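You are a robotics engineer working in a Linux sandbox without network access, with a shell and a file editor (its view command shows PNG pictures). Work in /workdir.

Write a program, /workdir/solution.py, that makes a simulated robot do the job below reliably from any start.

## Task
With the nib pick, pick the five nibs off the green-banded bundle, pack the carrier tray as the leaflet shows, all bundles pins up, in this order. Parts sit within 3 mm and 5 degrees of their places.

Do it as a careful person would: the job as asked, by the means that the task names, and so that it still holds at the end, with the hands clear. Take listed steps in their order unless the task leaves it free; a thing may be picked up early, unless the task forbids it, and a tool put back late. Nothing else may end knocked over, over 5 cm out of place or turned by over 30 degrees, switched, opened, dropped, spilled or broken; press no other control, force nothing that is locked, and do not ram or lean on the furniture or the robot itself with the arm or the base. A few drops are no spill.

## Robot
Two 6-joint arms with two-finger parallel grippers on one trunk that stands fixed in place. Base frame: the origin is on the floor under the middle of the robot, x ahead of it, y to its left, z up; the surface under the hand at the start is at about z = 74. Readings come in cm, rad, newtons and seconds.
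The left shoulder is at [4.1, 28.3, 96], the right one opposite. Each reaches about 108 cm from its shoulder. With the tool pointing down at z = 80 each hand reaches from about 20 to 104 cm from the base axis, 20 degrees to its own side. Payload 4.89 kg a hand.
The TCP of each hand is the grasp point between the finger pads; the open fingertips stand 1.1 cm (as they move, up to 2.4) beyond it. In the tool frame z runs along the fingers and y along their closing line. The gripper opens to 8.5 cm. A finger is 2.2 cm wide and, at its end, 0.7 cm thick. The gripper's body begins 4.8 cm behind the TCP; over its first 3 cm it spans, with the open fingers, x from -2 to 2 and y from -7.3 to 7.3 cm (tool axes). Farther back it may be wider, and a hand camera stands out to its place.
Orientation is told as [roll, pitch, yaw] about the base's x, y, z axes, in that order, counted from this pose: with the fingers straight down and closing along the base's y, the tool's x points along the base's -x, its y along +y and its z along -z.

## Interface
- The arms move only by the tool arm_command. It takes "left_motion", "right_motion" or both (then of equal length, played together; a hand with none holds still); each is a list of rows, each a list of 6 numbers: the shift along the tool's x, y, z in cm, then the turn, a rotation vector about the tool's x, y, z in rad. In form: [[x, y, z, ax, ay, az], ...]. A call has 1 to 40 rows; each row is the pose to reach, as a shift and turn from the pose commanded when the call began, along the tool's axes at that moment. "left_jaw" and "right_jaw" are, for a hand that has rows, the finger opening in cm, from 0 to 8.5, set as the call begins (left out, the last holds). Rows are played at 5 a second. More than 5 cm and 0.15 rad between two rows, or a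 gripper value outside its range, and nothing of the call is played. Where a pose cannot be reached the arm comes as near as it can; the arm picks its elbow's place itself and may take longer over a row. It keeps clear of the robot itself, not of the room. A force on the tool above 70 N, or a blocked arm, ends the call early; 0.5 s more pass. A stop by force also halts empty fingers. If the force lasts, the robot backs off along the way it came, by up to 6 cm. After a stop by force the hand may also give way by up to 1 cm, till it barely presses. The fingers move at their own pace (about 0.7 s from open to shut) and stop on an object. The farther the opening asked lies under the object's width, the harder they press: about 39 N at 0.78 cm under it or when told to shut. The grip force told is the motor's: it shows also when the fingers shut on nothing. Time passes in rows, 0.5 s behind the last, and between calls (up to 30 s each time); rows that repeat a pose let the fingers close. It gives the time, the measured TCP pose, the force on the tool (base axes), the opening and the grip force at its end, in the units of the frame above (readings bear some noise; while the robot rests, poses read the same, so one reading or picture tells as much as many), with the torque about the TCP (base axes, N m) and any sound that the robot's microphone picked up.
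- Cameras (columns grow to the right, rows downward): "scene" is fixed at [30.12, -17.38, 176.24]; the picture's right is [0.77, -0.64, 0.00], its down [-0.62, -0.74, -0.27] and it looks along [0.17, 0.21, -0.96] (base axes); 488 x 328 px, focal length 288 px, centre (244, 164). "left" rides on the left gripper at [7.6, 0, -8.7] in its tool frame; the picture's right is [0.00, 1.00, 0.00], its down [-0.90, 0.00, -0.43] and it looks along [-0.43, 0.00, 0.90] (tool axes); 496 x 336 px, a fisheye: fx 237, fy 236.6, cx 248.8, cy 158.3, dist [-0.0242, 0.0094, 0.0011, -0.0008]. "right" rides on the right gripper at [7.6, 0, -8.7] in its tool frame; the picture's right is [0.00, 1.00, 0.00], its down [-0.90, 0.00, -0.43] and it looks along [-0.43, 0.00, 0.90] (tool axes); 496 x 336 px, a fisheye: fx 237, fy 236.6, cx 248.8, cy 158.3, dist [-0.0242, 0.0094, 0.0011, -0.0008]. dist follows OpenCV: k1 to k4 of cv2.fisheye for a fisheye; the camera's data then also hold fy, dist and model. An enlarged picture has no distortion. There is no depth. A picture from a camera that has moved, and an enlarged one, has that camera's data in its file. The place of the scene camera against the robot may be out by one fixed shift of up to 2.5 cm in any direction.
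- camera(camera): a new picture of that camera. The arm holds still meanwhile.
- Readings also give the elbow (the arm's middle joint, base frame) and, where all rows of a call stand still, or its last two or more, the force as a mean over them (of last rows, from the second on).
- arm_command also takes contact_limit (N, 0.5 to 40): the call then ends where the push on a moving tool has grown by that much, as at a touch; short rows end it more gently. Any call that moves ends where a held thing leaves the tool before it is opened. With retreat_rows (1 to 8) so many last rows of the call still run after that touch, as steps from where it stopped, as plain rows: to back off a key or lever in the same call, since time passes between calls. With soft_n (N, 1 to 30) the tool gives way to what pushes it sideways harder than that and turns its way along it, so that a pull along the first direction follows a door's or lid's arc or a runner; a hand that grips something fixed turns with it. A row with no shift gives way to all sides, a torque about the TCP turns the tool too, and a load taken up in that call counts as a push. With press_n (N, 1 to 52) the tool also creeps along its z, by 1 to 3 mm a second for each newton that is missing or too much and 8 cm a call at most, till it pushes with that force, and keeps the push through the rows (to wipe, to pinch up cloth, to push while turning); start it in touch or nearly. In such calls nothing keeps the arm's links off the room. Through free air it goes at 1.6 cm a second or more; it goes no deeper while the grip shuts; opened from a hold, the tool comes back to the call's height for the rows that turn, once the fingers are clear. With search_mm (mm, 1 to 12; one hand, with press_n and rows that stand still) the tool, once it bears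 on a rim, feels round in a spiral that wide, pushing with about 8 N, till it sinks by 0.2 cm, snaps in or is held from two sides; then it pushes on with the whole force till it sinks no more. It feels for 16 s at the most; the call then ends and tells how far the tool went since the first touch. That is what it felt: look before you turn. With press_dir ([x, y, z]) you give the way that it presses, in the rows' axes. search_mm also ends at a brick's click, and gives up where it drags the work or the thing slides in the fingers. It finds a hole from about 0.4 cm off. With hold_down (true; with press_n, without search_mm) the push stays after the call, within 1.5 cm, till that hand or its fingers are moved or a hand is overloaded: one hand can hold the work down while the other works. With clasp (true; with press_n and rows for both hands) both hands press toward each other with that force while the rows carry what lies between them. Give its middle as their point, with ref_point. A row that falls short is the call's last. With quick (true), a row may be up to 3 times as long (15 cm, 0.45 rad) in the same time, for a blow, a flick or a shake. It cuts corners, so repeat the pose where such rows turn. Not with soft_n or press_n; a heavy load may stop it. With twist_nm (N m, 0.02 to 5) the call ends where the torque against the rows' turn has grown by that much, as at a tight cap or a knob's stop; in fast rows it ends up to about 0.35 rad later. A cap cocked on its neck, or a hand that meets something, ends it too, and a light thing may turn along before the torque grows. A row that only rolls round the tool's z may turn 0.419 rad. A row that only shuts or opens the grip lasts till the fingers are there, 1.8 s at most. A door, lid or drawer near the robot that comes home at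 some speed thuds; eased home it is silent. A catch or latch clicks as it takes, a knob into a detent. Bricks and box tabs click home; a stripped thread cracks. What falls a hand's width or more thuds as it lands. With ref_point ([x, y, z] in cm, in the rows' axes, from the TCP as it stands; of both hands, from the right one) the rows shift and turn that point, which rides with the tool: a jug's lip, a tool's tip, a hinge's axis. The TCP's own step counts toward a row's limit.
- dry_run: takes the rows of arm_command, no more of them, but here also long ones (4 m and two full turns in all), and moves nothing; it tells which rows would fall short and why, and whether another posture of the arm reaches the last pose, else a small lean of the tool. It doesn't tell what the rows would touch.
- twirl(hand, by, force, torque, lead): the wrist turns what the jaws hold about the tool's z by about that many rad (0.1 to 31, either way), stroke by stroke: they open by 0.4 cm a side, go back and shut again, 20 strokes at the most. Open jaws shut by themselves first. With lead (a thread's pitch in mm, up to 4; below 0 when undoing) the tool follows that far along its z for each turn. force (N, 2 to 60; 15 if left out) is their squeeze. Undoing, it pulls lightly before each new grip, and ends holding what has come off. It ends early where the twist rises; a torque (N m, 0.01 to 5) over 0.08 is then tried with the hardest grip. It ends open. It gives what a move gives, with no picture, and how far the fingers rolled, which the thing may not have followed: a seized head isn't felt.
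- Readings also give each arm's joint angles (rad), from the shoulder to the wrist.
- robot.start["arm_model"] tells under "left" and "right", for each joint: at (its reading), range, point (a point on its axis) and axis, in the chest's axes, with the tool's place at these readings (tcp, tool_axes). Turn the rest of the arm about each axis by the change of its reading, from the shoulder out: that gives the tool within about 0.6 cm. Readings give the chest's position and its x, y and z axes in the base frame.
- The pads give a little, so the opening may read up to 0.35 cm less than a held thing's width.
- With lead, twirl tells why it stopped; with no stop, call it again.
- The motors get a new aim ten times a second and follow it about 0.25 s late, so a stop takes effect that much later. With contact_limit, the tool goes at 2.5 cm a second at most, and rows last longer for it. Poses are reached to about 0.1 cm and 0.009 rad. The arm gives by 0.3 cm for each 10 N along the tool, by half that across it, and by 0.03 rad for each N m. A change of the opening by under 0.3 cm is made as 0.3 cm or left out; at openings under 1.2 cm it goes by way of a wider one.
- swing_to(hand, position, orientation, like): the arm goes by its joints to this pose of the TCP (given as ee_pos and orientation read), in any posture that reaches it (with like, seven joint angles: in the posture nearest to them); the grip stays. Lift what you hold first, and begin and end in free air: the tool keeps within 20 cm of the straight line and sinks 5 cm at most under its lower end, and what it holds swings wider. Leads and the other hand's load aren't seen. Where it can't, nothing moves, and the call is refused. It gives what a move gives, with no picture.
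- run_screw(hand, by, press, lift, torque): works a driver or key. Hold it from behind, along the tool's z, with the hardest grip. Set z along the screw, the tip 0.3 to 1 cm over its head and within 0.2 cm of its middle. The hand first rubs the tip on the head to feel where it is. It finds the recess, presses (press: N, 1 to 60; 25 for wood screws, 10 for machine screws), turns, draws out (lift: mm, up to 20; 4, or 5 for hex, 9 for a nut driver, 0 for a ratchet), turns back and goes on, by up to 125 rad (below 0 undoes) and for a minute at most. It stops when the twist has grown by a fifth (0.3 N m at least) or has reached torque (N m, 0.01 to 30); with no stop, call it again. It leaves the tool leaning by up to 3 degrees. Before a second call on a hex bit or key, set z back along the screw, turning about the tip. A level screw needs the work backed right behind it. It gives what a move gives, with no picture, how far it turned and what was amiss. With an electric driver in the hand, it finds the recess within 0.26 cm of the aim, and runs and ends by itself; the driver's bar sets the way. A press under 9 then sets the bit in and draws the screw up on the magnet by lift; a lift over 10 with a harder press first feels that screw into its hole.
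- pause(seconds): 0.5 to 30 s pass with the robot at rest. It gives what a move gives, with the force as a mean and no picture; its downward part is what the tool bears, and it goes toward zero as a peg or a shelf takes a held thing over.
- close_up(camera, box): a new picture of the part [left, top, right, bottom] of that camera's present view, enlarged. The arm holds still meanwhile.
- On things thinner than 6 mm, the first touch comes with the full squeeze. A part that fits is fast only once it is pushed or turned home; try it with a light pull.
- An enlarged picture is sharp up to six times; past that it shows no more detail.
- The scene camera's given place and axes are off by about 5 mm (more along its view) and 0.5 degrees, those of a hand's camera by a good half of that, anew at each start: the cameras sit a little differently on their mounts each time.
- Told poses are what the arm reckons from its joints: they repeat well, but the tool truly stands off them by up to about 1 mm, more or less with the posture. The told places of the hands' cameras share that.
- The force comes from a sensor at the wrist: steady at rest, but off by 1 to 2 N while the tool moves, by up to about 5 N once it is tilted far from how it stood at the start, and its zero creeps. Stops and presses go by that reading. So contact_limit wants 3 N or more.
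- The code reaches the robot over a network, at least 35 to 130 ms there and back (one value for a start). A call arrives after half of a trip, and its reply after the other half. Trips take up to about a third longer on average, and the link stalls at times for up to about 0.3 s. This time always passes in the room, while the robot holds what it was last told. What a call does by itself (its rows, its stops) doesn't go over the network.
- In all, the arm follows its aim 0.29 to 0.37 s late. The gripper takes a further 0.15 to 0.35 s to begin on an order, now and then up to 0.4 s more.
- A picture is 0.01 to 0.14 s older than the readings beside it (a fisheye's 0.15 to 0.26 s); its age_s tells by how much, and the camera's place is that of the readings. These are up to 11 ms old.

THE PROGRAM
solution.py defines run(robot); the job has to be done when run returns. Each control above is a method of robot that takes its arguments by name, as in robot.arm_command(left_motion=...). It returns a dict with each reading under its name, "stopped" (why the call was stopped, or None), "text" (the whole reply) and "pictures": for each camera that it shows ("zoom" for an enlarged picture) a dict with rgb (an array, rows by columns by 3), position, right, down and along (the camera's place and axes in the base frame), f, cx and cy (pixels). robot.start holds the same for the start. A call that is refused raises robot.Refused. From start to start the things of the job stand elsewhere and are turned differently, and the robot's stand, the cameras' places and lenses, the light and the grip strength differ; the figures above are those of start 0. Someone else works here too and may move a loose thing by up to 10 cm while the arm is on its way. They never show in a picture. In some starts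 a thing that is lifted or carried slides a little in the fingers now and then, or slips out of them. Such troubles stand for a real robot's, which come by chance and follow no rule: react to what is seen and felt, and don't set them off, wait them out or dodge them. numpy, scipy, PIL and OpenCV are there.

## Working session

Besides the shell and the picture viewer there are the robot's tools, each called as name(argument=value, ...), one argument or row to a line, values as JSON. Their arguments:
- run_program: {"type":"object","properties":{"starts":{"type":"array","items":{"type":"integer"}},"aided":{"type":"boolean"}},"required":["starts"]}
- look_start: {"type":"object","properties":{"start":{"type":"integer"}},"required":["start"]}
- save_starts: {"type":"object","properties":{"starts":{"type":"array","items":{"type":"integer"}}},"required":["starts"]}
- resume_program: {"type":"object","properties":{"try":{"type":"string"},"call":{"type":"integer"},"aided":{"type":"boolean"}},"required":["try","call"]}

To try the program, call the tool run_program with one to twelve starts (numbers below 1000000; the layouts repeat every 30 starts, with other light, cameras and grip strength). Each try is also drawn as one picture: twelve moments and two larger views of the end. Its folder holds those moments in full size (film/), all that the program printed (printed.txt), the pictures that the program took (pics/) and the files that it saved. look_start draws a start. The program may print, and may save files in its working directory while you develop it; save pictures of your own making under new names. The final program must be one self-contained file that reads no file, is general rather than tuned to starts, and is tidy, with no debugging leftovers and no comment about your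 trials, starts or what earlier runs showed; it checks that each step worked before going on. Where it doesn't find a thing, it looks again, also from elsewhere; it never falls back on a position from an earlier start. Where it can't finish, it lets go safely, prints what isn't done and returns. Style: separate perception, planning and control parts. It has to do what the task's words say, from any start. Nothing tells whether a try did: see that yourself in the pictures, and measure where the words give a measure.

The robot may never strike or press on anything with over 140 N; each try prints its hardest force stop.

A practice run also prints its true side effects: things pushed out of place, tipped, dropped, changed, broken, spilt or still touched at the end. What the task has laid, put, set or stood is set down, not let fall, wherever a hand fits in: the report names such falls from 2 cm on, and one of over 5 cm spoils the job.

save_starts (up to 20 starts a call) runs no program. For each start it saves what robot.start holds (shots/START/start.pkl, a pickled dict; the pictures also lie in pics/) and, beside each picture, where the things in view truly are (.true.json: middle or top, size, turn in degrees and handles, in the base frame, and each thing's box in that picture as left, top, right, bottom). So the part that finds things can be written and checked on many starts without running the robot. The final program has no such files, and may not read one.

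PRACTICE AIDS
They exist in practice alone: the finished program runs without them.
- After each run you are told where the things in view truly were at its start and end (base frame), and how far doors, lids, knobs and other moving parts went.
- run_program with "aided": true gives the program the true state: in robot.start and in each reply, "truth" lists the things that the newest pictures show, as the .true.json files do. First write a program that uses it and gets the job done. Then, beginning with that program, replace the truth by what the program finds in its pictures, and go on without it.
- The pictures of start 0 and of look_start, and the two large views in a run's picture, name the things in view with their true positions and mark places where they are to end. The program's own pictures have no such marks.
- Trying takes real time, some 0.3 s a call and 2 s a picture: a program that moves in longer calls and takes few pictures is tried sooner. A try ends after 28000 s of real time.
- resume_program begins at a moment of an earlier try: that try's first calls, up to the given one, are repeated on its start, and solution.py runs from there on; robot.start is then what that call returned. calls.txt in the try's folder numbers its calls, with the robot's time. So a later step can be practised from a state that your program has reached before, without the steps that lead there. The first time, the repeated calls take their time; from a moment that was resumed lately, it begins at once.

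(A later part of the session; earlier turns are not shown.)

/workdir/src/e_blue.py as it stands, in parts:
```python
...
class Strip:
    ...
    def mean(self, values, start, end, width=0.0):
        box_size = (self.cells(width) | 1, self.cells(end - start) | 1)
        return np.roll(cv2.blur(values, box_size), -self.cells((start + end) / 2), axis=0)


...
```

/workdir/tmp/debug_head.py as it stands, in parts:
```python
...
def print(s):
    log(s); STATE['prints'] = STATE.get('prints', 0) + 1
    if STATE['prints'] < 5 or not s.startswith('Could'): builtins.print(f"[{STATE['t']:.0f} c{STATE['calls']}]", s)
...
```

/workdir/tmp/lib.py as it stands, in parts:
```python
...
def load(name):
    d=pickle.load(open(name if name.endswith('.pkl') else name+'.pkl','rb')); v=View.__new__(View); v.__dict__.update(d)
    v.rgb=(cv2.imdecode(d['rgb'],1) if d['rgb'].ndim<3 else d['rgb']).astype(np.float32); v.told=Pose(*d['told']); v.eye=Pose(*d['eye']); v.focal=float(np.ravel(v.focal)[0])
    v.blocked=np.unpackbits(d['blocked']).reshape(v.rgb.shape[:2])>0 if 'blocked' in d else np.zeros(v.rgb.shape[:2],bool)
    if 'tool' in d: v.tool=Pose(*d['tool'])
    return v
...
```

View /workdir/runs/044_start246/film.png

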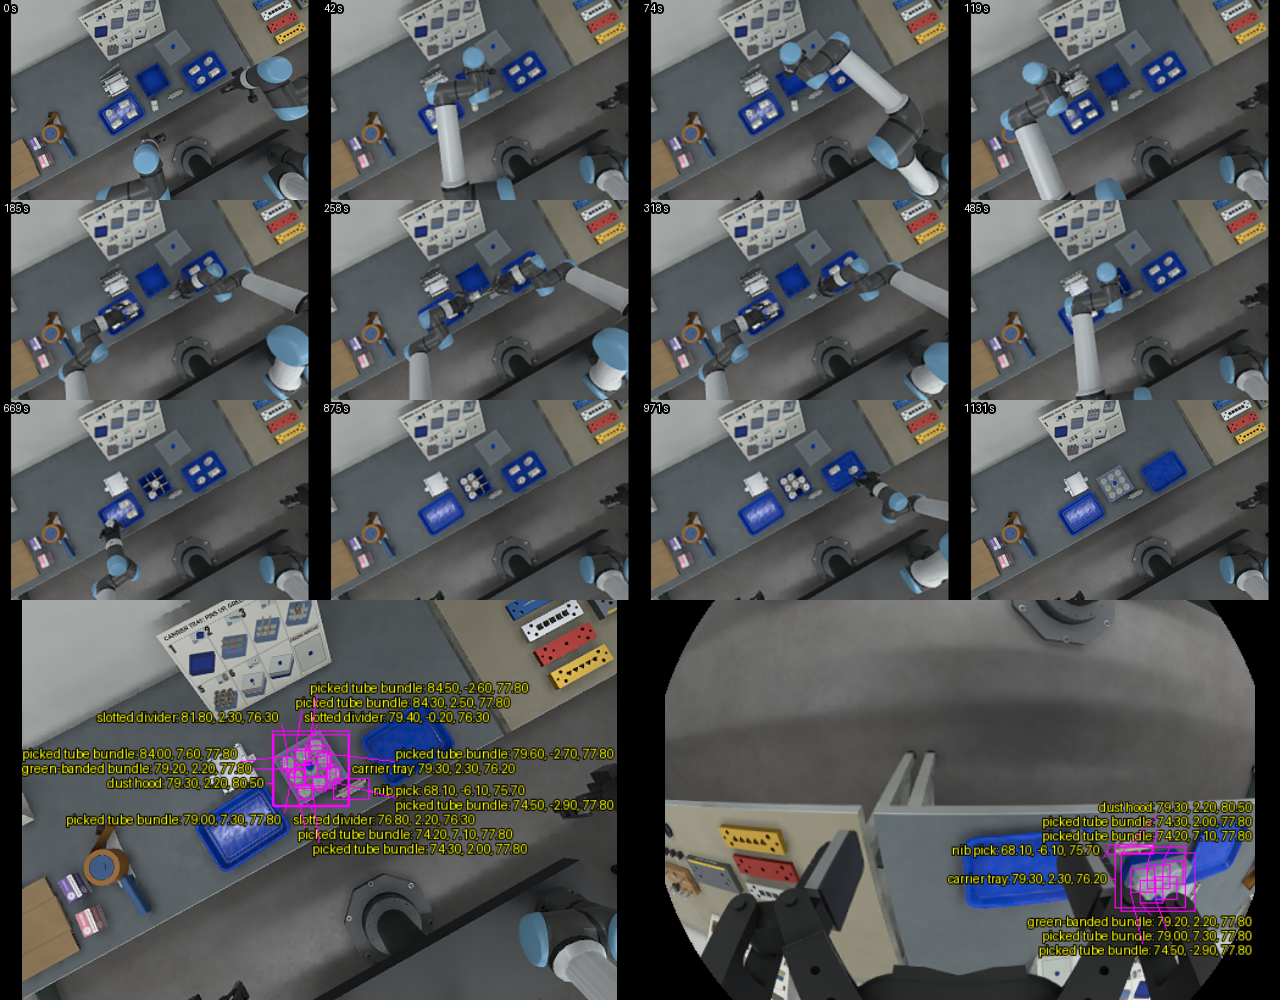

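```bash
cd /workdir && cat > tmp/meas.py <<'E'
import numpy as np
from scipy.optimize import least_squares
def meas(name,tray,green,divs,bund,hood):
    divs=np.array(divs).reshape(-1,2); bund=np.array(list(green)+list(bund)).reshape(-1,2)
    def loc(p,q): 
        c,s=np.cos(q[2]),np.sin(q[2]); return (p-q[:2])@np.array([[c,-s],[s,c]])
    q0=np.array([tray[0],tray[1],np.radians(tray[2])])
    def res(q):
        d=loc(divs,q); return np.r_[(d-np.round(d/2.5)*2.5).ravel()/.04,(q-q0)/[.03,.03,np.radians(.3)]]
    q=least_squares(res,q0).x
    b=loc(bund,q); cell=np.round(b/5); off=b-cell*5
    d=loc(divs,q); do=d-np.round(d/2.5)*2.5
    print(name,'cells',len({tuple(c) for c in cell+0}),'green',cell[0]+0,'bundle mm',np.round(10*np.linalg.norm(off,axis=1),1),'div',np.round(10*np.linalg.norm(do,axis=1).max(),1),'hood',round(10*np.linalg.norm(loc(np.array(hood),q)),1))
    return off,cell
if __name__=='__main__':
  R=[meas(240,(70.9,-1.4,40),(70.9,-1.4),[72.6,-3.3,69.3,.5,72.8,.2,69,-3.1],[67.6,2.3,71.5,5.7,74.7,1.8,63.9,-.8,70.4,-8.5,77.8,-2,67.1,-4.6,74.3,-5.2],(71,-1.4)),
  meas(241,(78.7,2.1,-99),(78.7,2.2),[81.2,1.7,76.3,2.5,79.1,4.6,78.4,-.3],[79.5,7.1,74.5,7.9,84.5,6.3,73.8,2.9,82.9,-3.7,83.5,1.2,73,-2.1,78,-2.8],(78.8,2.2)),
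  meas(242,(79,-2.9,-154),(78.9,-2.9),[80.1,-5.2,77.9,-.7,81.2,-1.8,76.8,-4],[72.3,-.6,81.2,3.8,76.7,1.5,83.4,-.7,81.1,-7.6,85.7,-5.3,74.5,-5.1,76.9,-9.6],(79,-2.9)),
  meas(243,(73.9,-9.3,-80),(73.8,-9.2),[74.4,-11.7,73.5,-6.8,76.4,-8.8,71.5,-9.6],[73,-4.3,78.1,-3.4,68.1,-5.1,78.8,-8.3,69.9,-15.2,68.9,-10.3,79.7,-13.5,74.9,-14.2],(73.9,-9.3)),
  meas(244,(69.1,8.8,63),(69.2,8.8),[71.4,7.6,66.9,9.9,70.2,11,68,6.6],[71.3,13.3,66.9,15.5,64.6,11.1,75.8,10.8,66.8,4.3,62.3,6.5,73.7,6.5,71.5,2],(69.2,8.8)),
  meas(245,(78.4,5.9,-36),(78.3,5.9),[80.4,4.4,76.3,7.4,79.8,7.9,76.9,3.8],[74.3,8.9,77.3,12.9,81.3,9.9,85.2,6.9,79.5,-1.2,71.4,4.7,82.3,2.9,75.5,2],(78.4,5.9)),
  meas(246,(79.3,2.3,-88),(79.2,2.2),[79.4,-.2,79.2,4.8,81.8,2.3,76.8,2.2],[79,7.3,74.2,7.1,84,7.6,84.3,2.5,79.6,-2.7,74.3,2,84.5,-2.6,74.5,-2.9],(79.3,2.2)),
  meas(247,(78.6,-2.2,-89),(78.5,-2.2),[78.7,-4.7,78.5,.2,81.1,-2.2,76.1,-2.3],[78.4,2.8,73.5,2.7,83.4,3,83.5,-2.1,73.7,-7.4,73.5,-2.4,83.6,-7.2,78.6,-7.2],(78.6,-2.2)),
  meas(248,(78.7,-1.2,-81),(78.7,-1.1),[79.1,-3.7,78.4,1.3,81.2,-.9,76.2,-1.6],[77.9,3.7,82.9,4.5,73,3,83.5,-.4,79.5,-6.3,73.8,-2,84.4,-5.5,74.6,-6.9],(78.8,-1.2)),
  meas(249,(77.7,-5.4,15),(77.6,-5.4),[78.4,-7.8,77.1,-3,80.1,-4.8,75.3,-6.1],[71.6,-1.9,81.3,.8,76.2,-.6,82.4,-4.1,79,-10.3,72.8,-6.9,83.9,-9,74.2,-11.5],(77.7,-5.4)),
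  meas(250,(77.4,.8,32),(77.5,.8),[78.8,-1.4,76.1,2.9,79.6,2.1,75.3,-.5],[74.7,5,79.1,7.7,81.6,3.5,70.5,2.4,80.1,-3.5,84.2,-.8,73.1,-1.8,75.9,-6.1],(77.4,.7)),
  meas(251,(71.2,-7.4,80),(71.2,-7.3),[73.7,-7.8,68.8,-6.9,71.7,-4.9,70.8,-9.8],[72,-2.4,67.2,-1.4,77,-3.3,66.2,-6.4,75.3,-13.2,76.1,-8.3,65.3,-11.4,70.2,-12.2],(71.3,-7.4))]
  off=np.vstack([r[0] for r in R]); print('rms mm',10*np.sqrt((off**2).sum(1).mean()),'max',10*np.linalg.norm(off,axis=1).max())
E
python3 tmp/meas.py; ls runs/044_start240/pics | sed -n 1,140p | grep png | tr '\n' ' '; cat runs/044_start240/pics/$(ls runs/044_start240/pics | grep json | sed -n 40p)
```

```text
240 cells 9 green [0. 0.] bundle mm [0.2 1.3 0.7 0.4 0.5 0.7 1.6 0.5 1.5] div 0.7 hood 0.8
241 cells 9 green [0. 0.] bundle mm [0.9 0.4 1.  0.5 0.1 1.  2.3 0.6 0.5] div 0.7 hood 1.1
242 cells 9 green [0. 0.] bundle mm [1.  0.3 1.  1.2 0.9 2.2 0.9 0.2 1.9] div 0.5 hood 0.2
243 cells 9 green [0. 0.] bundle mm [1.4 0.7 1.2 1.  1.  1.7 2.2 1.9 1. ] div 0.8 hood 0.6
244 cells 9 green [0. 0.] bundle mm [0.8 1.  0.3 0.8 1.8 0.6 1.3 1.3 2. ] div 0.7 hood 0.8
245 cells 9 green [0. 0.] bundle mm [0.7 0.9 0.6 0.3 1.8 1.  0.7 1.2 1.8] div 0.7 hood 0.4
246 cells 9 green [0. 0.] bundle mm [1.3 1.3 0.7 2.  0.5 1.3 1.2 0.6 0.4] div 0.7 hood 0.8
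247 cells 9 green [0. 0.] bundle mm [1.1 1.  0.4 1.6 1.  0.6 1.2 1.3 1.1] div 0.8 hood 0.3
248 cells 9 green [0. 0.] bundle mm [1.2 0.7 0.2 0.4 1.7 1.4 0.4 1.  0.7] div 0.8 hood 0.8
249 cells 9 green [0. 0.] bundle mm [1.2 0.2 1.  2.2 1.5 0.6 2.  0.8 0.5] div 0.5 hood 0.2
250 cells 9 green [0. 0.] bundle mm [0.7 1.  0.7 1.1 0.5 0.4 1.2 1.1 0.7] div 0.7 hood 0.9
251 cells 9 green [0. 0.] bundle mm [0.7 1.2 1.6 0.4 1.4 0.4 0.8 1.3 1.8] div 0.4 hood 0.7
rms mm 1.1340023685384546 max 2.252903312420405
000_left.png 000_right.png 000_scene.png 003_zoom.png 006_zoom.png 010_zoom.png 012_zoom.png 015_zoom.png 019_zoom.png 021_zoom.png 025_zoom.png 028_zoom.png 030_zoom.png 033_zoom.png 035_zoom.png 039_zoom.png 042_zoom.png 046_zoom.png 049_zoom.png 051_zoom.png 054_zoom.png 056_zoom.png 059_zoom.png 061_zoom.png 065_zoom.png 069_zoom.png 073_zoom.png 076_zoom.png 078_zoom.png 081_zoom.png 083_zoom.png 087_zoom.png 092_zoom.png 102_zoom.png 111_zoom.png 114_zoom.png 115_zoom.png 130_zoom.png 132_zoom.png 133_zoom.png 149_zoom.png 151_zoom.png 152_zoom.png 167_zoom.png 170_zoom.png 171_zoom.png 186_zoom.png 188_zoom.png 189_zoom.png 205_zoom.png 207_zoom.png 210_zoom.png 218_zoom.png 229_zoom.png 238_zoom.png 239_zoom.png 247_zoom.png 248_zoom.png 251_zoom.png 260_zoom.png 261_zoom.png 268_zoom.png 269_zoom.png 272_zoom.png 280_zoom.png 281_zoom.png 289_zoom.png 290_zoom.png 293_zoom.png 302_zoom.png {"position": [55.72, -13.3, 97.2], "right": [1.0, -0.0019, -0.0026], "down": [-0.0031, -0.8217, -0.57], "along": [-0.001, 0.57, -0.8217], "f": 382.0, "cx": 244.3, "cy": 128.5, "age_s": 0.208}
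```

```bash
cd /workdir && cat > tmp/caps.py <<'E'
import sys,glob,json,cv2,numpy as np
run=sys.argv[1]; tiles=[]; trays=[]
for d in sorted(glob.glob(f'/workdir/runs/{run}_start*')):
    js=[(f,json.load(open(f))) for f in sorted(glob.glob(d+'/pics/*_zoom*.json'),key=lambda f:int(f.split('/')[-1].split('_')[0])) if 'true' not in f]
    caps=[f for f,j in js if j['f']>950 and j['along'][1]>0.2 and j['position'][2]>95]
    for f in (caps[0],caps[-1]):
        im=cv2.imread(f.replace('.png.json','.png').replace('.json','.png')); im=cv2.resize(im[60:-60,60:-60],(220,220),interpolation=cv2.INTER_AREA)
        cv2.putText(im,d.split('start')[1]+':'+f.split('/')[-1][:3],(3,14),0,.5,(0,255,255),1); tiles.append(im)
while len(tiles)%6: tiles.append(tiles[0]*0)
cv2.imwrite('/workdir/tmp/o.png',np.vstack([np.hstack(tiles[i:i+6]) for i in range(0,len(tiles),6)]))
E
python3 tmp/caps.py 044
```

```text
Traceback (most recent call last):
  File "/workdir/tmp/caps.py", line 6, in <module>
    for f in (caps[0],caps[-1]):
              ~~~~^^^
IndexError: list index out of range
```

View /workdir/tmp/o.png

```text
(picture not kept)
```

```bash
cd /workdir && for n in 111 114 115 130 132 205 207 210; do cat runs/044_start240/pics/${n}_zoom*.json; echo; done | cut -c1-200
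```

```text
{"position": [49.89, -12.77, 97.03], "right": [1.0, -0.0021, -0.0027], "down": [-0.0032, -0.8217, -0.5699], "along": [-0.0009, 0.5699, -0.8217], "f": 1043.7, "cx": 21.4, "cy": 642.7, "age_s": 0.212}
{"position": [55.84, -12.74, 96.98], "right": [1.0, -0.0021, -0.0029], "down": [-0.0035, -0.8218, -0.5699], "along": [-0.0012, 0.5699, -0.8218], "f": 1043.7, "cx": 469.3, "cy": 642.1, "age_s": 0.226}
{"position": [55.83, -12.74, 96.98], "right": [1.0, -0.002, -0.0029], "down": [-0.0034, -0.8218, -0.5698], "along": [-0.0012, 0.5698, -0.8218], "f": 381.4, "cx": 245.2, "cy": 127.3, "age_s": 0.216}
{"position": [49.82, -13.32, 97.15], "right": [1.0, -0.002, -0.0028], "down": [-0.0033, -0.8216, -0.57], "along": [-0.0012, 0.57, -0.8216], "f": 1048.6, "cx": 20.3, "cy": 642.8, "age_s": 0.21}
{"position": [55.72, -13.3, 97.19], "right": [1.0, -0.0019, -0.0026], "down": [-0.0031, -0.8216, -0.57], "along": [-0.001, 0.57, -0.8216], "f": 1053.5, "cx": 464.4, "cy": 643.5, "age_s": 0.205}
{"position": [49.66, -13.35, 97.23], "right": [1.0, -0.0012, 0.0011], "down": [-0.0004, -0.8248, -0.5654], "along": [0.0015, 0.5654, -0.8248], "f": 1048.6, "cx": 12.1, "cy": 645.1, "age_s": 0.221}
{"position": [55.68, -13.34, 97.17], "right": [1.0, -0.0012, 0.0011], "down": [-0.0004, -0.8246, -0.5657], "along": [0.0016, 0.5657, -0.8246], "f": 1043.7, "cx": 464.0, "cy": 648.5, "age_s": 0.226}
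{"position": [55.64, -17.22, 98.24], "right": [1.0, -0.001, 0.001], "down": [-0.0003, -0.8246, -0.5657], "along": [0.0014, 0.5657, -0.8247], "f": 382.0, "cx": 244.3, "cy": 128.5, "age_s": 0.201}
```

```bash
cd /workdir && sed -i "s/if j\['f'\]>950 and j\['along'\]\[1\]>0.2 and j\['position'\]\[2\]>95/if j['f']>800 and abs(j['along'][1]-.57)<.12 and abs(j['along'][0])<.1 and j['cy']>450/" tmp/caps.py && python3 tmp/caps.py 044 && echo ok
```

```text
ok
```

View /workdir/tmp/o.png

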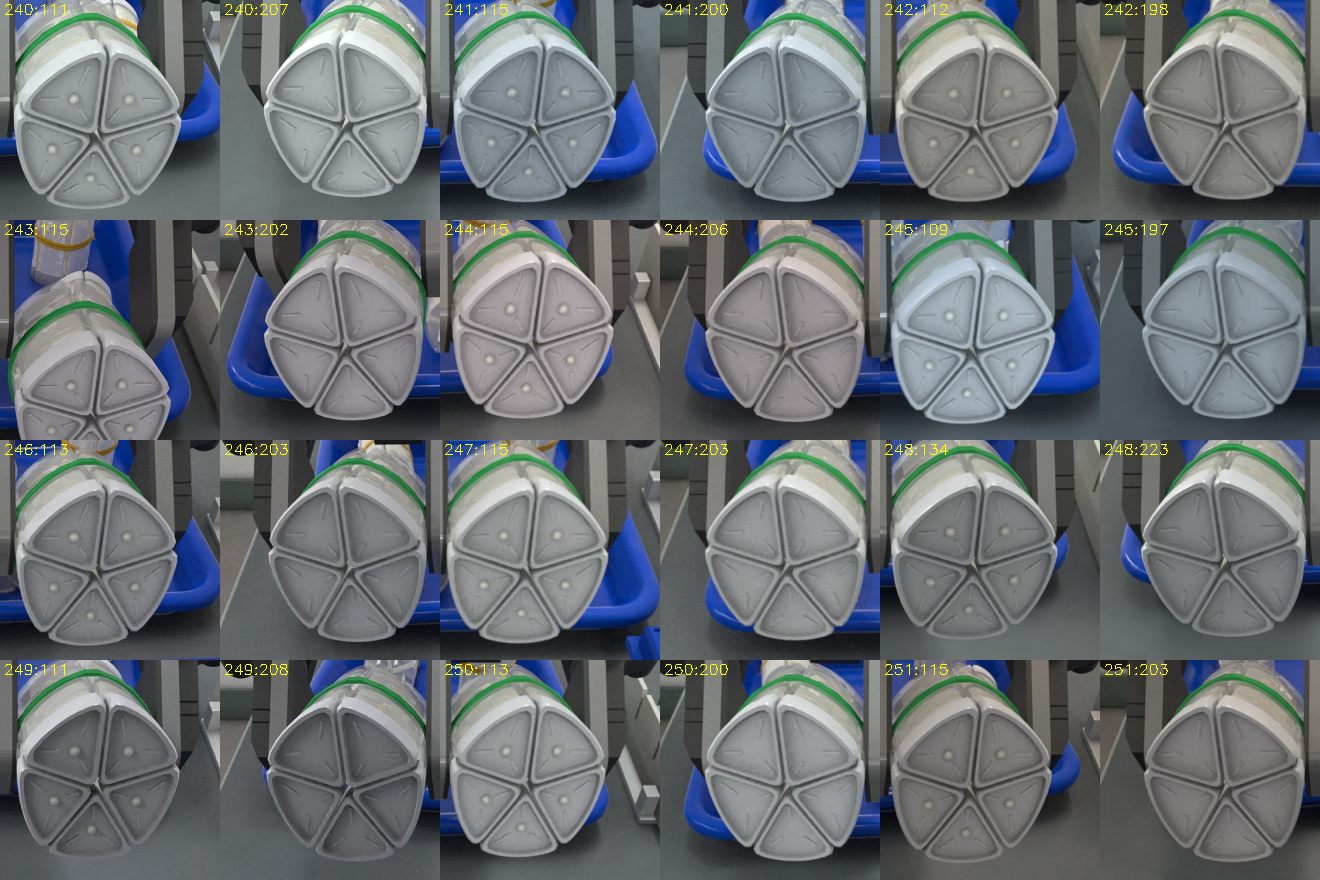

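run_program(
  starts=[264,265,266,267,268,269,282,283,284],
)

```text
start 264: the program ran to its end; ended at 1087 s after 537 calls; force stops 0; side effects: none; picture: runs/045_start264/film.png
truly, at the start (base frame, cm): nib pick middle [48.0, -16.2, 75.7], turned -90.0 degrees; green-banded bundle middle [49.6, -3.6, 76.0], turned 154.0 degrees; carrier tray middle [71.2, -10.1, 76.2], turned -162.0 degrees; slotted divider middle [66.9, 14.0, 76.3], turned -90.0 degrees; slotted divider middle [81.8, 10.1, 75.9], turned -97.0 degrees; slotted divider middle [73.7, 14.0, 76.3], turned -90.0 degrees; slotted divider middle [77.1, 14.0, 76.3], turned -90.0 degrees; picked tube bundle middle [49.5, 21.5, 76.3], turned -87.0 degrees; picked tube bundle middle [57.3, 21.3, 77.7], turned -52.0 degrees; picked tube bundle middle [49.2, 11.1, 76.3], turned 80.0 degrees; picked tube bundle middle [57.0, 10.9, 76.3], turned -94.0 degrees; picked tube bundle middle [51.6, -34.9, 77.7], turned 67.0 degrees; picked tube bundle middle [59.4, -35.3, 76.3], turned 90.0 degrees; picked tube bundle middle [51.1, -45.2, 76.3], turned -90.0 degrees; picked tube bundle middle [58.9, -45.6, 77.7], turned -173.0 degrees; dust hood middle [80.4, -44.4, 77.2], turned -171.0 degrees
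truly, at the end (base frame, cm): nib pick middle [48.0, -16.1, 75.7], turned -90.0 degrees; green-banded bundle middle [71.2, -10.1, 77.8], turned -28.0 degrees; carrier tray middle [71.2, -10.1, 76.2], turned -162.0 degrees; slotted divider middle [72.1, -12.5, 76.3], turned -162.0 degrees; slotted divider middle [70.5, -7.8, 76.3], turned 18.0 degrees; slotted divider middle [73.6, -9.3, 76.3], turned -72.0 degrees; slotted divider middle [68.9, -10.9, 76.3], turned -72.0 degrees; picked tube bundle middle [64.9, -6.9, 77.8], turned -28.0 degrees; picked tube bundle middle [74.4, -3.7, 77.8], turned -73.0 degrees; picked tube bundle middle [69.6, -5.3, 77.8], turned -29.0 degrees; picked tube bundle middle [75.9, -8.5, 77.8], turned -29.0 degrees; picked tube bundle middle [68.2, -16.5, 77.8], turned 128.0 degrees; picked tube bundle middle [66.4, -11.9, 77.8], turned 61.0 degrees; picked tube bundle middle [77.4, -13.4, 77.8], turned -2.0 degrees; picked tube bundle middle [72.8, -14.9, 77.8], turned -114.0 degrees; dust hood middle [71.2, -10.1, 80.5], turned -162.0 degrees
Could not yet pick the nibs off the green bundle: the green bundle is not where it was.
Could not yet pack the eight other bundles: the bundle slipped out of the left hand.
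The job is done.

start 265: the program ran to its end; ended at 1057 s after 507 calls; force stops 0; side effects: none; picture: runs/045_start265/film.png
truly, at the start (base frame, cm): nib pick middle [48.0, -16.2, 75.7], turned -90.0 degrees; green-banded bundle middle [54.9, -4.6, 76.0], turned 166.0 degrees; carrier tray middle [70.4, -10.3, 76.2], turned -180.0 degrees; slotted divider middle [66.9, 14.0, 76.3], turned -90.0 degrees; slotted divider middle [70.3, 14.0, 76.3], turned -90.0 degrees; slotted divider middle [73.7, 14.0, 76.3], turned -90.0 degrees; slotted divider middle [77.1, 14.0, 76.3], turned -90.0 degrees; picked tube bundle middle [49.4, 21.8, 76.3], turned -86.0 degrees; picked tube bundle middle [57.1, 21.8, 77.7], turned -51.0 degrees; picked tube bundle middle [49.2, 11.4, 76.3], turned 81.0 degrees; picked tube bundle middle [57.0, 11.3, 76.3], turned -93.0 degrees; picked tube bundle middle [50.8, -33.6, 77.7], turned 59.0 degrees; picked tube bundle middle [58.4, -35.1, 76.3], turned 81.0 degrees; picked tube bundle middle [48.7, -43.7, 76.3], turned -99.0 degrees; picked tube bundle middle [56.4, -45.3, 77.7], turned 179.0 degrees; dust hood middle [83.7, -43.9, 77.2], turned 91.0 degrees
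truly, at the end (base frame, cm): nib pick middle [48.1, -16.2, 75.7], turned -90.0 degrees; green-banded bundle middle [70.4, -10.2, 77.8], turned -45.0 degrees; carrier tray middle [70.4, -10.3, 76.2], turned -180.0 degrees; slotted divider middle [70.5, -12.8, 76.3], turned 0.0 degrees; slotted divider middle [70.5, -7.8, 76.3], turned -180.0 degrees; slotted divider middle [73.0, -10.3, 76.3], turned 90.0 degrees; slotted divider middle [68.0, -10.3, 76.3], turned 90.0 degrees; picked tube bundle middle [65.4, -5.3, 77.8], turned -13.0 degrees; picked tube bundle middle [75.5, -5.3, 77.8], turned -98.0 degrees; picked tube bundle middle [70.4, -5.2, 77.8], turned -46.0 degrees; picked tube bundle middle [75.4, -10.2, 77.8], turned -44.0 degrees; picked tube bundle middle [70.5, -15.3, 77.8], turned 104.0 degrees; picked tube bundle middle [65.4, -10.4, 77.8], turned 15.0 degrees; picked tube bundle middle [75.4, -15.3, 77.8], turned -14.0 degrees; picked tube bundle middle [65.5, -15.3, 77.8], turned -137.0 degrees; dust hood middle [70.5, -10.3, 80.5], turned 90.0 degrees
The job is done.

start 266: the program ran to its end; ended at 1103 s after 529 calls; force stops 0; side effects: none; picture: runs/045_start266/film.png
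truly, at the start (base frame, cm): nib pick middle [68.0, -1.2, 75.7], turned -90.0 degrees; green-banded bundle middle [69.6, 11.6, 76.0], turned -169.0 degrees; carrier tray middle [89.8, 5.6, 76.2], turned 165.0 degrees; slotted divider middle [86.9, 29.0, 76.3], turned -90.0 degrees; slotted divider middle [90.3, 29.0, 76.3], turned -90.0 degrees; slotted divider middle [93.7, 29.0, 76.3], turned -90.0 degrees; slotted divider middle [97.1, 29.0, 76.3], turned -90.0 degrees; picked tube bundle middle [70.4, 38.3, 76.3], turned -84.0 degrees; picked tube bundle middle [78.2, 38.6, 77.7], turned -48.0 degrees; picked tube bundle middle [70.8, 27.9, 76.3], turned 83.0 degrees; picked tube bundle middle [78.6, 28.1, 76.3], turned -91.0 degrees; picked tube bundle middle [67.0, -20.8, 77.7], turned 72.0 degrees; picked tube bundle middle [74.8, -20.5, 76.3], turned 95.0 degrees; picked tube bundle middle [67.4, -31.2, 76.3], turned -85.0 degrees; picked tube bundle middle [75.3, -30.9, 77.7], turned -168.0 degrees; dust hood middle [94.7, -18.3, 77.2], turned -63.0 degrees
truly, at the end (base frame, cm): nib pick middle [68.0, -1.3, 75.7], turned -90.0 degrees; green-banded bundle middle [79.7, -0.3, 77.8], turned -46.0 degrees; carrier tray middle [79.8, -0.4, 76.2], turned 180.0 degrees; slotted divider middle [82.3, -0.4, 76.3], turned 90.0 degrees; slotted divider middle [77.3, -0.4, 76.3], turned 90.0 degrees; slotted divider middle [79.8, 2.2, 76.3], turned 180.0 degrees; slotted divider middle [79.7, -2.9, 76.3], turned -180.0 degrees; picked tube bundle middle [79.7, 4.7, 77.8], turned -58.0 degrees; picked tube bundle middle [74.8, 4.7, 77.8], turned -97.0 degrees; picked tube bundle middle [84.6, 4.8, 77.8], turned -46.0 degrees; picked tube bundle middle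 [84.6, -0.2, 77.8], turned -45.0 degrees; picked tube bundle middle [79.9, -5.4, 77.8], turned 117.0 degrees; picked tube bundle middle [74.7, -0.5, 77.8], turned 46.0 degrees; picked tube bundle middle [84.7, -5.5, 77.8], turned 46.0 degrees; picked tube bundle middle [74.9, -5.2, 77.8], turned -123.0 degrees; dust hood middle [79.8, -0.3, 80.5], turned -90.0 degrees
The job is done.

start 267: the program ran to its end; ended at 1024 s after 528 calls; force stops 0; side effects: none; picture: runs/045_start267/film.png
truly, at the start (base frame, cm): nib pick middle [63.0, -11.2, 75.7], turned -90.0 degrees; green-banded bundle middle [62.1, -0.8, 76.0], turned -172.0 degrees; carrier tray middle [78.6, -4.2, 76.2], turned -90.0 degrees; slotted divider middle [81.9, 19.0, 76.3], turned -90.0 degrees; slotted divider middle [85.3, 19.0, 76.3], turned -90.0 degrees; slotted divider middle [88.7, 19.0, 76.3], turned -90.0 degrees; slotted divider middle [92.1, 19.0, 76.3], turned -90.0 degrees; picked tube bundle middle [65.9, 25.4, 76.3], turned -88.0 degrees; picked tube bundle middle [73.6, 25.1, 77.7], turned -53.0 degrees; picked tube bundle middle [65.4, 15.1, 76.3], turned 79.0 degrees; picked tube bundle middle [73.2, 14.7, 76.3], turned -95.0 degrees; picked tube bundle middle [64.6, -27.6, 77.7], turned 65.0 degrees; picked tube bundle middle [72.4, -28.2, 76.3], turned 88.0 degrees; picked tube bundle middle [63.7, -37.9, 76.3], turned -92.0 degrees; picked tube bundle middle [71.6, -38.6, 77.7], turned -175.0 degrees; dust hood middle [89.8, -24.4, 77.2], turned 98.0 degrees
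truly, at the end (base frame, cm): nib pick middle [63.0, -11.2, 75.7], turned -90.0 degrees; green-banded bundle middle [76.4, -4.2, 77.8], turned -46.0 degrees; carrier tray middle [76.5, -4.3, 76.2], turned -89.0 degrees; slotted divider middle [76.6, -6.8, 76.3], turned -179.0 degrees; slotted divider middle [76.5, -1.8, 76.3], turned -179.0 degrees; slotted divider middle [79.0, -4.3, 76.3], turned 91.0 degrees; slotted divider middle [74.0, -4.3, 76.3], turned 91.0 degrees; picked tube bundle middle [71.4, 0.7, 77.8], turned -45.0 degrees; picked tube bundle middle [81.4, 0.8, 77.8], turned -99.0 degrees; picked tube bundle middle [76.4, 0.7, 77.8], turned -45.0 degrees; picked tube bundle middle [81.4, -4.1, 77.8], turned -44.0 degrees; picked tube bundle middle [71.6, -9.5, 77.8], turned 110.0 degrees; picked tube bundle middle [71.4, -4.5, 77.8], turned 46.0 degrees; picked tube bundle middle [81.5, -9.3, 77.8], turned 46.0 degrees; picked tube bundle middle [76.7, -9.3, 77.8], turned -130.0 degrees; dust hood middle [76.5, -4.3, 80.5], turned 91.0 degrees
The job is done.

start 268: the program ran to its end; ended at 1381 s after 612 calls; force stops 0; side effects: none; picture: runs/045_start268/film.png
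truly, at the start (base frame, cm): nib pick middle [58.0, -1.2, 75.7], turned -90.0 degrees; green-banded bundle middle [65.3, 4.6, 76.0], turned 168.0 degrees; carrier tray middle [82.6, 4.7, 76.2], turned -101.0 degrees; slotted divider middle [76.9, 29.0, 76.3], turned -90.0 degrees; slotted divider middle [91.7, 25.1, 75.9], turned -91.0 degrees; slotted divider middle [83.7, 29.0, 76.3], turned -90.0 degrees; slotted divider middle [87.1, 29.0, 76.3], turned -90.0 degrees; picked tube bundle middle [60.1, 37.3, 76.3], turned -85.0 degrees; picked tube bundle middle [67.9, 37.4, 77.7], turned -50.0 degrees; picked tube bundle middle [60.2, 26.9, 76.3], turned 82.0 degrees; picked tube bundle middle [68.0, 26.9, 76.3], turned -92.0 degrees; picked tube bundle middle [59.2, -23.5, 77.7], turned 69.0 degrees; picked tube bundle middle [67.0, -23.6, 76.3], turned 92.0 degrees; picked tube bundle middle [58.9, -33.8, 76.3], turned -88.0 degrees; picked tube bundle middle [66.8, -34.0, 77.7], turned -171.0 degrees; dust hood middle [83.7, -21.6, 77.2], turned -89.0 degrees
truly, at the end (base frame, cm): nib pick middle [58.0, -1.1, 75.7], turned -90.0 degrees; green-banded bundle middle [78.5, 1.8, 77.8], turned -32.0 degrees; carrier tray middle [78.6, 1.8, 76.2], turned -100.0 degrees; slotted divider middle [81.1, 1.3, 76.3], turned -100.0 degrees; slotted divider middle [76.2, 2.2, 76.3], turned -100.0 degrees; slotted divider middle [79.1, 4.3, 76.3], turned -10.0 degrees; slotted divider middle [78.1, -0.7, 76.3], turned -10.0 degrees; picked tube bundle middle [84.4, 5.9, 77.8], turned -57.0 degrees; picked tube bundle middle [74.7, 7.6, 77.8], turned -110.0 degrees; picked tube bundle middle [79.4, 6.7, 77.8], turned -59.0 degrees; picked tube bundle middle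 [73.7, 2.7, 77.8], turned -59.0 degrees; picked tube bundle middle [82.7, -4.1, 77.8], turned 99.0 degrees; picked tube bundle middle [83.5, 0.9, 77.8], turned 33.0 degrees; picked tube bundle middle [72.8, -2.3, 77.8], turned 33.0 degrees; picked tube bundle middle [77.8, -3.1, 77.8], turned -143.0 degrees; dust hood middle [78.6, 1.8, 80.5], turned -100.0 degrees
Could not yet fit the dividers: the divider slipped out of the left hand.
Could not yet fit the dividers: the divider had to be drawn free.
Could not yet fit the dividers: the divider had to be drawn free.
The job is done.

start 269: the program ran to its end; ended at 1105 s after 566 calls; force stops 0; side effects: none; picture: runs/045_start269/film.png
truly, at the start (base frame, cm): nib pick middle [53.0, -1.2, 75.7], turned -90.0 degrees; green-banded bundle middle [50.3, 9.9, 76.0], turned 170.0 degrees; carrier tray middle [69.2, 0.9, 76.2], turned 95.0 degrees; slotted divider middle [71.9, 29.0, 76.3], turned -90.0 degrees; slotted divider middle [86.2, 19.0, 75.9], turned -90.0 degrees; slotted divider middle [78.7, 29.0, 76.3], turned -90.0 degrees; slotted divider middle [82.1, 29.0, 76.3], turned -90.0 degrees; picked tube bundle middle [55.3, 38.4, 76.3], turned -92.0 degrees; picked tube bundle middle [63.0, 37.6, 77.7], turned -56.0 degrees; picked tube bundle middle [54.1, 28.1, 76.3], turned 75.0 degrees; picked tube bundle middle [61.9, 27.2, 76.3], turned -99.0 degrees; picked tube bundle middle [55.4, -19.7, 77.7], turned 65.0 degrees; picked tube bundle middle [63.2, -20.3, 76.3], turned 88.0 degrees; picked tube bundle middle [54.5, -30.0, 76.3], turned -92.0 degrees; picked tube bundle middle [62.4, -30.7, 77.7], turned -175.0 degrees; dust hood middle [80.4, -23.5, 77.2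], turned -93.0 degrees
truly, at the end (base frame, cm): nib pick middle [53.0, -1.1, 75.7], turned -90.0 degrees; green-banded bundle middle [69.1, 1.0, 77.8], turned -44.0 degrees; carrier tray middle [69.2, 0.9, 76.2], turned 95.0 degrees; slotted divider middle [69.4, -1.6, 76.3], turned -175.0 degrees; slotted divider middle [69.1, 3.4, 76.3], turned 5.0 degrees; slotted divider middle [71.7, 1.1, 76.3], turned -85.0 degrees; slotted divider middle [66.8, 0.6, 76.3], turned -85.0 degrees; picked tube bundle middle [63.9, 5.6, 77.8], turned -76.0 degrees; picked tube bundle middle [73.8, 6.4, 77.8], turned -101.0 degrees; picked tube bundle middle [68.8, 5.9, 77.8], turned -45.0 degrees; picked tube bundle middle [74.1, 1.4, 77.8], turned -45.0 degrees; picked tube bundle middle [69.6, -4.2, 77.8], turned 110.0 degrees; picked tube bundle middle [64.2, 0.3, 77.8], turned 45.0 degrees; picked tube bundle middle [74.5, -3.9, 77.8], turned 45.0 degrees; picked tube bundle middle [64.8, -4.4, 77.8], turned -130.0 degrees; dust hood middle [69.2, 0.9, 80.5], turned -85.0 degrees
Could not yet fit the hood: the hood slipped out of the right hand.
The job is done.

start 282: the program ran to its end; ended at 1057 s after 535 calls; force stops 0; side effects: none; picture: runs/045_start282/film.png
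truly, at the start (base frame, cm): nib pick middle [58.0, -1.2, 75.7], turned -90.0 degrees; green-banded bundle middle [60.8, 10.0, 76.0], turned 159.0 degrees; carrier tray middle [77.3, 5.9, 76.2], turned -93.0 degrees; slotted divider middle [76.9, 29.0, 76.3], turned -90.0 degrees; slotted divider middle [80.3, 29.0, 76.3], turned -90.0 degrees; slotted divider middle [83.8, 29.5, 76.3], turned -90.0 degrees; slotted divider middle [87.1, 29.0, 76.3], turned -90.0 degrees; picked tube bundle middle [59.8, 39.0, 76.3], turned -81.0 degrees; picked tube bundle middle [67.5, 39.6, 77.7], turned -46.0 degrees; picked tube bundle middle [60.6, 28.6, 76.3], turned 86.0 degrees; picked tube bundle middle [68.4, 29.2, 76.3], turned -88.0 degrees; picked tube bundle middle [58.3, -20.8, 77.7], turned 70.0 degrees; picked tube bundle middle [66.1, -20.8, 76.3], turned 93.0 degrees; picked tube bundle middle [58.2, -31.2, 76.3], turned -87.0 degrees; picked tube bundle middle [66.1, -31.2, 77.7], turned -170.0 degrees; dust hood middle [83.4, -16.1, 77.2], turned -88.0 degrees
truly, at the end (base frame, cm): nib pick middle [58.1, -1.2, 75.7], turned -90.0 degrees; green-banded bundle middle [76.4, 4.6, 77.8], turned -116.0 degrees; carrier tray middle [76.3, 4.5, 76.2], turned -93.0 degrees; slotted divider middle [76.2, 1.9, 76.3], turned 177.0 degrees; slotted divider middle [76.4, 7.0, 76.3], turned 177.0 degrees; slotted divider middle [78.8, 4.4, 76.3], turned 87.0 degrees; slotted divider middle [73.8, 4.6, 76.3], turned 87.0 degrees; picked tube bundle middle [76.5, 9.6, 77.8], turned -46.0 degrees; picked tube bundle middle [71.6, 9.8, 77.8], turned -92.0 degrees; picked tube bundle middle [81.5, 9.2, 77.8], turned -45.0 degrees; picked tube bundle middle [71.2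, 4.8, 77.8], turned -45.0 degrees; picked tube bundle middle [76.0, -0.7, 77.8], turned 115.0 degrees; picked tube bundle middle [81.2, 4.1, 77.8], turned 43.0 degrees; picked tube bundle middle [71.0, -0.4, 77.8], turned 44.0 degrees; picked tube bundle middle [81.1, -0.8, 77.8], turned -126.0 degrees; dust hood middle [76.3, 4.5, 80.5], turned -93.0 degrees
Could not yet pick the nibs off the green bundle: the green bundle is not where it was.
The job is done.

start 283: the program ran to its end; ended at 1127 s after 562 calls; force stops 0; side effects: none; picture: runs/045_start283/film.png
truly, at the start (base frame, cm): nib pick middle [68.0, -1.2, 75.7], turned -90.0 degrees; green-banded bundle middle [66.4, 10.1, 76.0], turned 152.0 degrees; carrier tray middle [88.5, 3.0, 76.2], turned 92.0 degrees; slotted divider middle [85.5, 29.5, 75.9], turned -89.0 degrees; slotted divider middle [90.3, 29.0, 76.3], turned -90.0 degrees; slotted divider middle [93.7, 29.0, 76.3], turned -90.0 degrees; slotted divider middle [97.1, 29.0, 76.3], turned -90.0 degrees; picked tube bundle middle [67.9, 40.2, 76.3], turned -84.0 degrees; picked tube bundle middle [75.6, 40.5, 77.7], turned -49.0 degrees; picked tube bundle middle [68.1, 29.8, 76.3], turned 83.0 degrees; picked tube bundle middle [75.9, 30.0, 76.3], turned -91.0 degrees; picked tube bundle middle [70.2, -17.7, 77.7], turned 64.0 degrees; picked tube bundle middle [78.0, -18.4, 76.3], turned 87.0 degrees; picked tube bundle middle [69.2, -28.0, 76.3], turned -93.0 degrees; picked tube bundle middle [77.0, -28.7, 77.7], turned -176.0 degrees; dust hood middle [95.5, -18.4, 77.2], turned 99.0 degrees
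truly, at the end (base frame, cm): nib pick middle [68.0, -1.1, 75.7], turned -90.0 degrees; green-banded bundle middle [79.6, 1.6, 77.8], turned -75.0 degrees; carrier tray middle [79.6, 1.5, 76.2], turned 92.0 degrees; slotted divider middle [79.7, -1.0, 76.3], turned -178.0 degrees; slotted divider middle [79.5, 4.0, 76.3], turned -178.0 degrees; slotted divider middle [82.1, 1.6, 76.3], turned 92.0 degrees; slotted divider middle [77.1, 1.4, 76.3], turned 92.0 degrees; picked tube bundle middle [79.3, 6.4, 77.8], turned 28.0 degrees; picked tube bundle middle [74.5, 6.4, 77.8], turned -95.0 degrees; picked tube bundle middle [84.4, 6.7, 77.8], turned -44.0 degrees; picked tube bundle middle [84.5, 1.7, 77.8], turned -44.0 degrees; picked tube bundle middle [74.7, -3.7, 77.8], turned 110.0 degrees; picked tube bundle middle [74.5, 1.3, 77.8], turned 46.0 degrees; picked tube bundle middle [84.7, -3.5, 77.8], turned 45.0 degrees; picked tube bundle middle [79.9, -3.4, 77.8], turned -131.0 degrees; dust hood middle [79.7, 1.4, 80.5], turned 92.0 degrees
Could not yet fit the dividers: the divider is not where it was.
Could not yet pack the eight other bundles: the bundle slipped out of the left hand.
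Could not yet pack the eight other bundles: the bundle is not where it was.
The job is done.

start 284: the program ran to its end; ended at 1324 s after 629 calls; force stops 0; side effects: none; picture: runs/045_start284/film.png
truly, at the start (base frame, cm): nib pick middle [58.0, 3.8, 75.7], turned -90.0 degrees; green-banded bundle middle [63.0, 16.1, 76.0], turned 176.0 degrees; carrier tray middle [80.3, 13.1, 76.2], turned 179.0 degrees; slotted divider middle [76.9, 34.0, 76.3], turned -90.0 degrees; slotted divider middle [80.3, 34.0, 76.3], turned -90.0 degrees; slotted divider middle [83.7, 34.0, 76.3], turned -90.0 degrees; slotted divider middle [87.1, 34.0, 76.3], turned -90.0 degrees; picked tube bundle middle [57.9, 43.0, 76.3], turned -82.0 degrees; picked tube bundle middle [65.6, 43.6, 77.7], turned -47.0 degrees; picked tube bundle middle [58.5, 32.7, 76.3], turned 85.0 degrees; picked tube bundle middle [66.3, 33.1, 76.3], turned -89.0 degrees; picked tube bundle middle [60.1, -15.6, 77.7], turned 74.0 degrees; picked tube bundle middle [67.9, -15.0, 76.3], turned 97.0 degrees; picked tube bundle middle [60.8, -25.9, 76.3], turned -83.0 degrees; picked tube bundle middle [68.6, -25.4, 77.7], turned -166.0 degrees; dust hood middle [86.6, -11.4, 77.2], turned 96.0 degrees
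truly, at the end (base frame, cm): nib pick middle [58.0, 3.8, 75.7], turned -90.0 degrees; green-banded bundle middle [74.2, 6.6, 77.8], turned -74.0 degrees; carrier tray middle [74.2, 6.6, 76.2], turned -179.0 degrees; slotted divider middle [74.2, 4.0, 76.3], turned -179.0 degrees; slotted divider middle [74.2, 9.0, 76.3], turned -179.0 degrees; slotted divider middle [76.7, 6.5, 76.3], turned -89.0 degrees; slotted divider middle [71.7, 6.5, 76.3], turned -89.0 degrees; picked tube bundle middle [74.1, 11.6, 77.8], turned -45.0 degrees; picked tube bundle middle [69.1, 11.5, 77.8], turned -93.0 degrees; picked tube bundle middle [79.1, 11.7, 77.8], turned -44.0 degrees; picked tube bundle middle [69.1, 6.6, 77.8], turned -46.0 degrees; picked tube bundle middle [74.3, 1.5, 77.8], turned 119.0 degrees; picked tube bundle middle [79.1, 6.5, 77.8], turned 46.0 degrees; picked tube bundle middle [69.2, 1.4, 77.8], turned 45.0 degrees; picked tube bundle middle [79.3, 1.7, 77.8], turned -121.0 degrees; dust hood middle [74.3, 6.6, 80.5], turned 91.0 degrees
Could not yet fit the dividers: the fingers did not close on the tray.
Could not yet fit the dividers: the divider does not go into its place.
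Could not yet fit the dividers: the divider does not go into its place.
The job is done.
```

```bash
cd /workdir; cat > tmp/meas2.py <<'E'
from meas import *
R=[meas(264,(71.2,-10.1,-162),(71.2,-10.1),[72.1,-12.5,70.5,-7.8,73.6,-9.3,68.9,-10.9],[64.9,-6.9,74.4,-3.7,69.6,-5.3,75.9,-8.5,68.2,-16.5,66.4,-11.9,77.4,-13.4,72.8,-14.9],(71.2,-10.1)),
meas(265,(70.4,-10.3,-180),(70.4,-10.2),[70.5,-12.8,70.5,-7.8,73,-10.3,68,-10.3],[65.4,-5.3,75.5,-5.3,70.4,-5.2,75.4,-10.2,70.5,-15.3,65.4,-10.4,75.4,-15.3,65.5,-15.3],(70.5,-10.3)),
meas(266,(79.8,-.4,180),(79.7,-.3),[82.3,-.4,77.3,-.4,79.8,2.2,79.7,-2.9],[79.7,4.7,74.8,4.7,84.6,4.8,84.6,-.2,79.9,-5.4,74.7,-.5,84.7,-5.5,74.9,-5.2],(79.8,-.3)),
meas(267,(76.5,-4.3,-89),(76.4,-4.2),[76.6,-6.8,76.5,-1.8,79,-4.3,74,-4.3],[71.4,.7,81.4,.8,76.4,.7,81.4,-4.1,71.6,-9.5,71.4,-4.5,81.5,-9.3,76.7,-9.3],(76.5,-4.3)),
meas(268,(78.6,1.8,-100),(78.5,1.8),[81.1,1.3,76.2,2.2,79.1,4.3,78.1,-.7],[84.4,5.9,74.7,7.6,79.4,6.7,73.7,2.7,82.7,-4.1,83.5,.9,72.8,-2.3,77.8,-3.1],(78.6,1.8)),
meas(269,(69.2,.9,95),(69.1,1),[69.4,-1.6,69.1,3.4,71.7,1.1,66.8,.6],[63.9,5.6,73.8,6.4,68.8,5.9,74.1,1.4,69.6,-4.2,64.2,.3,74.5,-3.9,64.8,-4.4],(69.2,.9)),
meas(282,(76.3,4.5,-93),(76.4,4.6),[76.2,1.9,76.4,7,78.8,4.4,73.8,4.6],[76.5,9.6,71.6,9.8,81.5,9.2,71.2,4.8,76,-.7,81.2,4.1,71,-.4,81.1,-.8],(76.3,4.5)),
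meas(283,(79.6,1.5,92),(79.6,1.6),[79.7,-1,79.5,4,82.1,1.6,77.1,1.4],[79.3,6.4,74.5,6.4,84.4,6.7,84.5,1.7,74.7,-3.7,74.5,1.3,84.7,-3.5,79.9,-3.4],(79.7,1.4)),
meas(284,(74.2,6.6,-179),(74.2,6.6),[74.2,4,74.2,9,76.7,6.5,71.7,6.5],[74.1,11.6,69.1,11.5,79.1,11.7,69.1,6.6,74.3,1.5,79.1,6.5,69.2,1.4,79.3,1.7],(74.3,6.6))]
off=np.vstack([r[0] for r in R]); print('rms mm',10*np.sqrt((off**2).sum(1).mean()),'max',10*np.linalg.norm(off,axis=1).max())
E
cd tmp; python3 meas2.py; cd ..; sed -n 200,330p runs/045_start284/calls.txt | cut -c1-170
```

```text
264 cells 9 green [0. 0.] bundle mm [0.5 0.5 1.1 1.1 1.1 1.5 2.4 1.9 0.4] div 0.7 hood 0.5
265 cells 9 green [0. 0.] bundle mm [1.2 0.7 0.3 1.2 1.2 0.3 1.2 0.7 0.3] div 0.3 hood 0.3
266 cells 9 green [0. 0.] bundle mm [1.2 1.3 0.7 2.8 2.7 1.3 1.6 1.2 2.1] div 0.8 hood 0.8
267 cells 9 green [0. 0.] bundle mm [1.5 0.9 0.5 0.4 1.7 1.2 1.7 1.2 1.1] div 0.4 hood 0.2
268 cells 9 green [0. 0.] bundle mm [1.2 0.9 1.1 1.1 0.3 0.9 0.4 0.5 0.8] div 0.8 hood 0.2
269 cells 9 green [0. 0.] bundle mm [1.8 1.8 1.1 0.4 1.5 1.2 1.7 2.7 1.7] div 0.9 hood 0.4
282 cells 9 green [0. 0.] bundle mm [1.5 1.3 1.  0.5 1.3 2.  1.7 1.5 0.7] div 0.9 hood 0.2
283 cells 9 green [0. 0.] bundle mm [1.  1.5 1.2 0.3 1.  0.9 1.  2.  1.5] div 0.1 hood 1.4
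284 cells 9 green [0. 0.] bundle mm [0.7 0.8 0.5 1.2 1.6 0.5 1.4 0.9 1.1] div 0.6 hood 1.2
rms mm 1.2973890108988793 max 2.7950857756688907
200 382.3 s arm_command
201 384.6 s arm_command
202 387.0 s arm_command
203 388.3 s arm_command
204 389.8 s arm_command
205 394.2 s arm_command
206 394.3 s close_up
207 399.2 s arm_command
208 399.3 s close_up
209 400.4 s arm_command
210 403.7 s arm_command
211 406.1 s arm_command
212 407.0 s arm_command
213 413.6 s arm_command
214 415.6 s arm_command
215 417.9 s arm_command
216 419.2 s arm_command
217 420.7 s arm_command
218 424.9 s arm_command
219 425.0 s close_up
220 429.9 s arm_command
221 430.0 s close_up
222 431.6 s arm_command
223 435.0 s arm_command
224 437.3 s arm_command
225 438.8 s arm_command
226 444.0 s arm_command
227 445.9 s arm_command
228 446.0 s close_up
229 446.3 s close_up
230 447.7 s arm_command
231 452.6 s arm_command
232 454.3 s arm_command
233 457.0 s arm_command
234 458.7 s arm_command
235 461.4 s arm_command
236 463.1 s arm_command
237 465.7 s arm_command
238 467.5 s arm_command
239 470.0 s arm_command
240 471.8 s arm_command
241 474.5 s arm_command
242 476.2 s arm_command
243 478.8 s arm_command
244 480.5 s arm_command
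245 483.1 s arm_command
246 484.9 s arm_command
247 487.5 s arm_command
248 489.7 s arm_command
249 494.0 s arm_command
250 496.1 s arm_command
251 499.4 s arm_command
252 501.2 s arm_command
253 503.6 s arm_command
254 504.9 s arm_command
255 506.5 s arm_command
256 510.8 s arm_command
257 513.2 s arm_command
258 513.3 s close_up
259 517.5 s arm_command
260 517.5 s close_up
261 520.9 s arm_command
262 521.0 s close_up
263 523.9 s arm_command
264 524.0 s close_up
265 556.8 s arm_command
266 556.9 s close_up
267 558.5 s arm_command
268 561.8 s arm_command
269 564.2 s arm_command
270 565.7 s arm_command
271 568.5 s arm_command
272 570.4 s arm_command
273 570.5 s close_up
274 570.8 s close_up
275 572.2 s arm_command
276 578.9 s arm_command
277 581.0 s arm_command
278 582.4 s arm_command
279 583.9 s arm_command
280 585.9 s arm_command
281 586.0 s close_up
282 586.2 s close_up
283 591.3 s arm_command
284 591.4 s close_up
285 593.0 s arm_command
286 596.6 s arm_command
287 598.9 s arm_command
288 600.5 s arm_command
289 605.4 s arm_command
290 607.3 s arm_command
291 607.4 s close_up
292 607.7 s close_up
293 609.1 s arm_command
294 613.9 s arm_command
295 615.7 s arm_command
296 618.2 s arm_command
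297 619.9 s arm_command
298 622.5 s arm_command
299 624.2 s arm_command
300 626.8 s arm_command
301 628.5 s arm_command
302 631.0 s arm_command
303 632.8 s arm_command
304 635.2 s arm_command
305 637.0 s arm_command
306 639.5 s arm_command
307 641.2 s arm_command
308 643.8 s arm_command
309 645.5 s arm_command
310 648.2 s arm_command
311 650.3 s arm_command
312 655.1 s arm_command
313 657.5 s arm_command
314 660.8 s arm_command
315 662.5 s arm_command
316 664.9 s arm_command
317 666.2 s arm_command
318 667.7 s arm_command
319 672.1 s arm_command
320 674.4 s arm_command
321 674.5 s close_up
322 678.5 s arm_command
323 678.6 s close_up
324 681.8 s arm_command
325 681.9 s close_up
326 684.8 s arm_command
327 684.9 s close_up
328 717.6 s arm_command
329 717.7 s close_up
330 719.4 s arm_command
```

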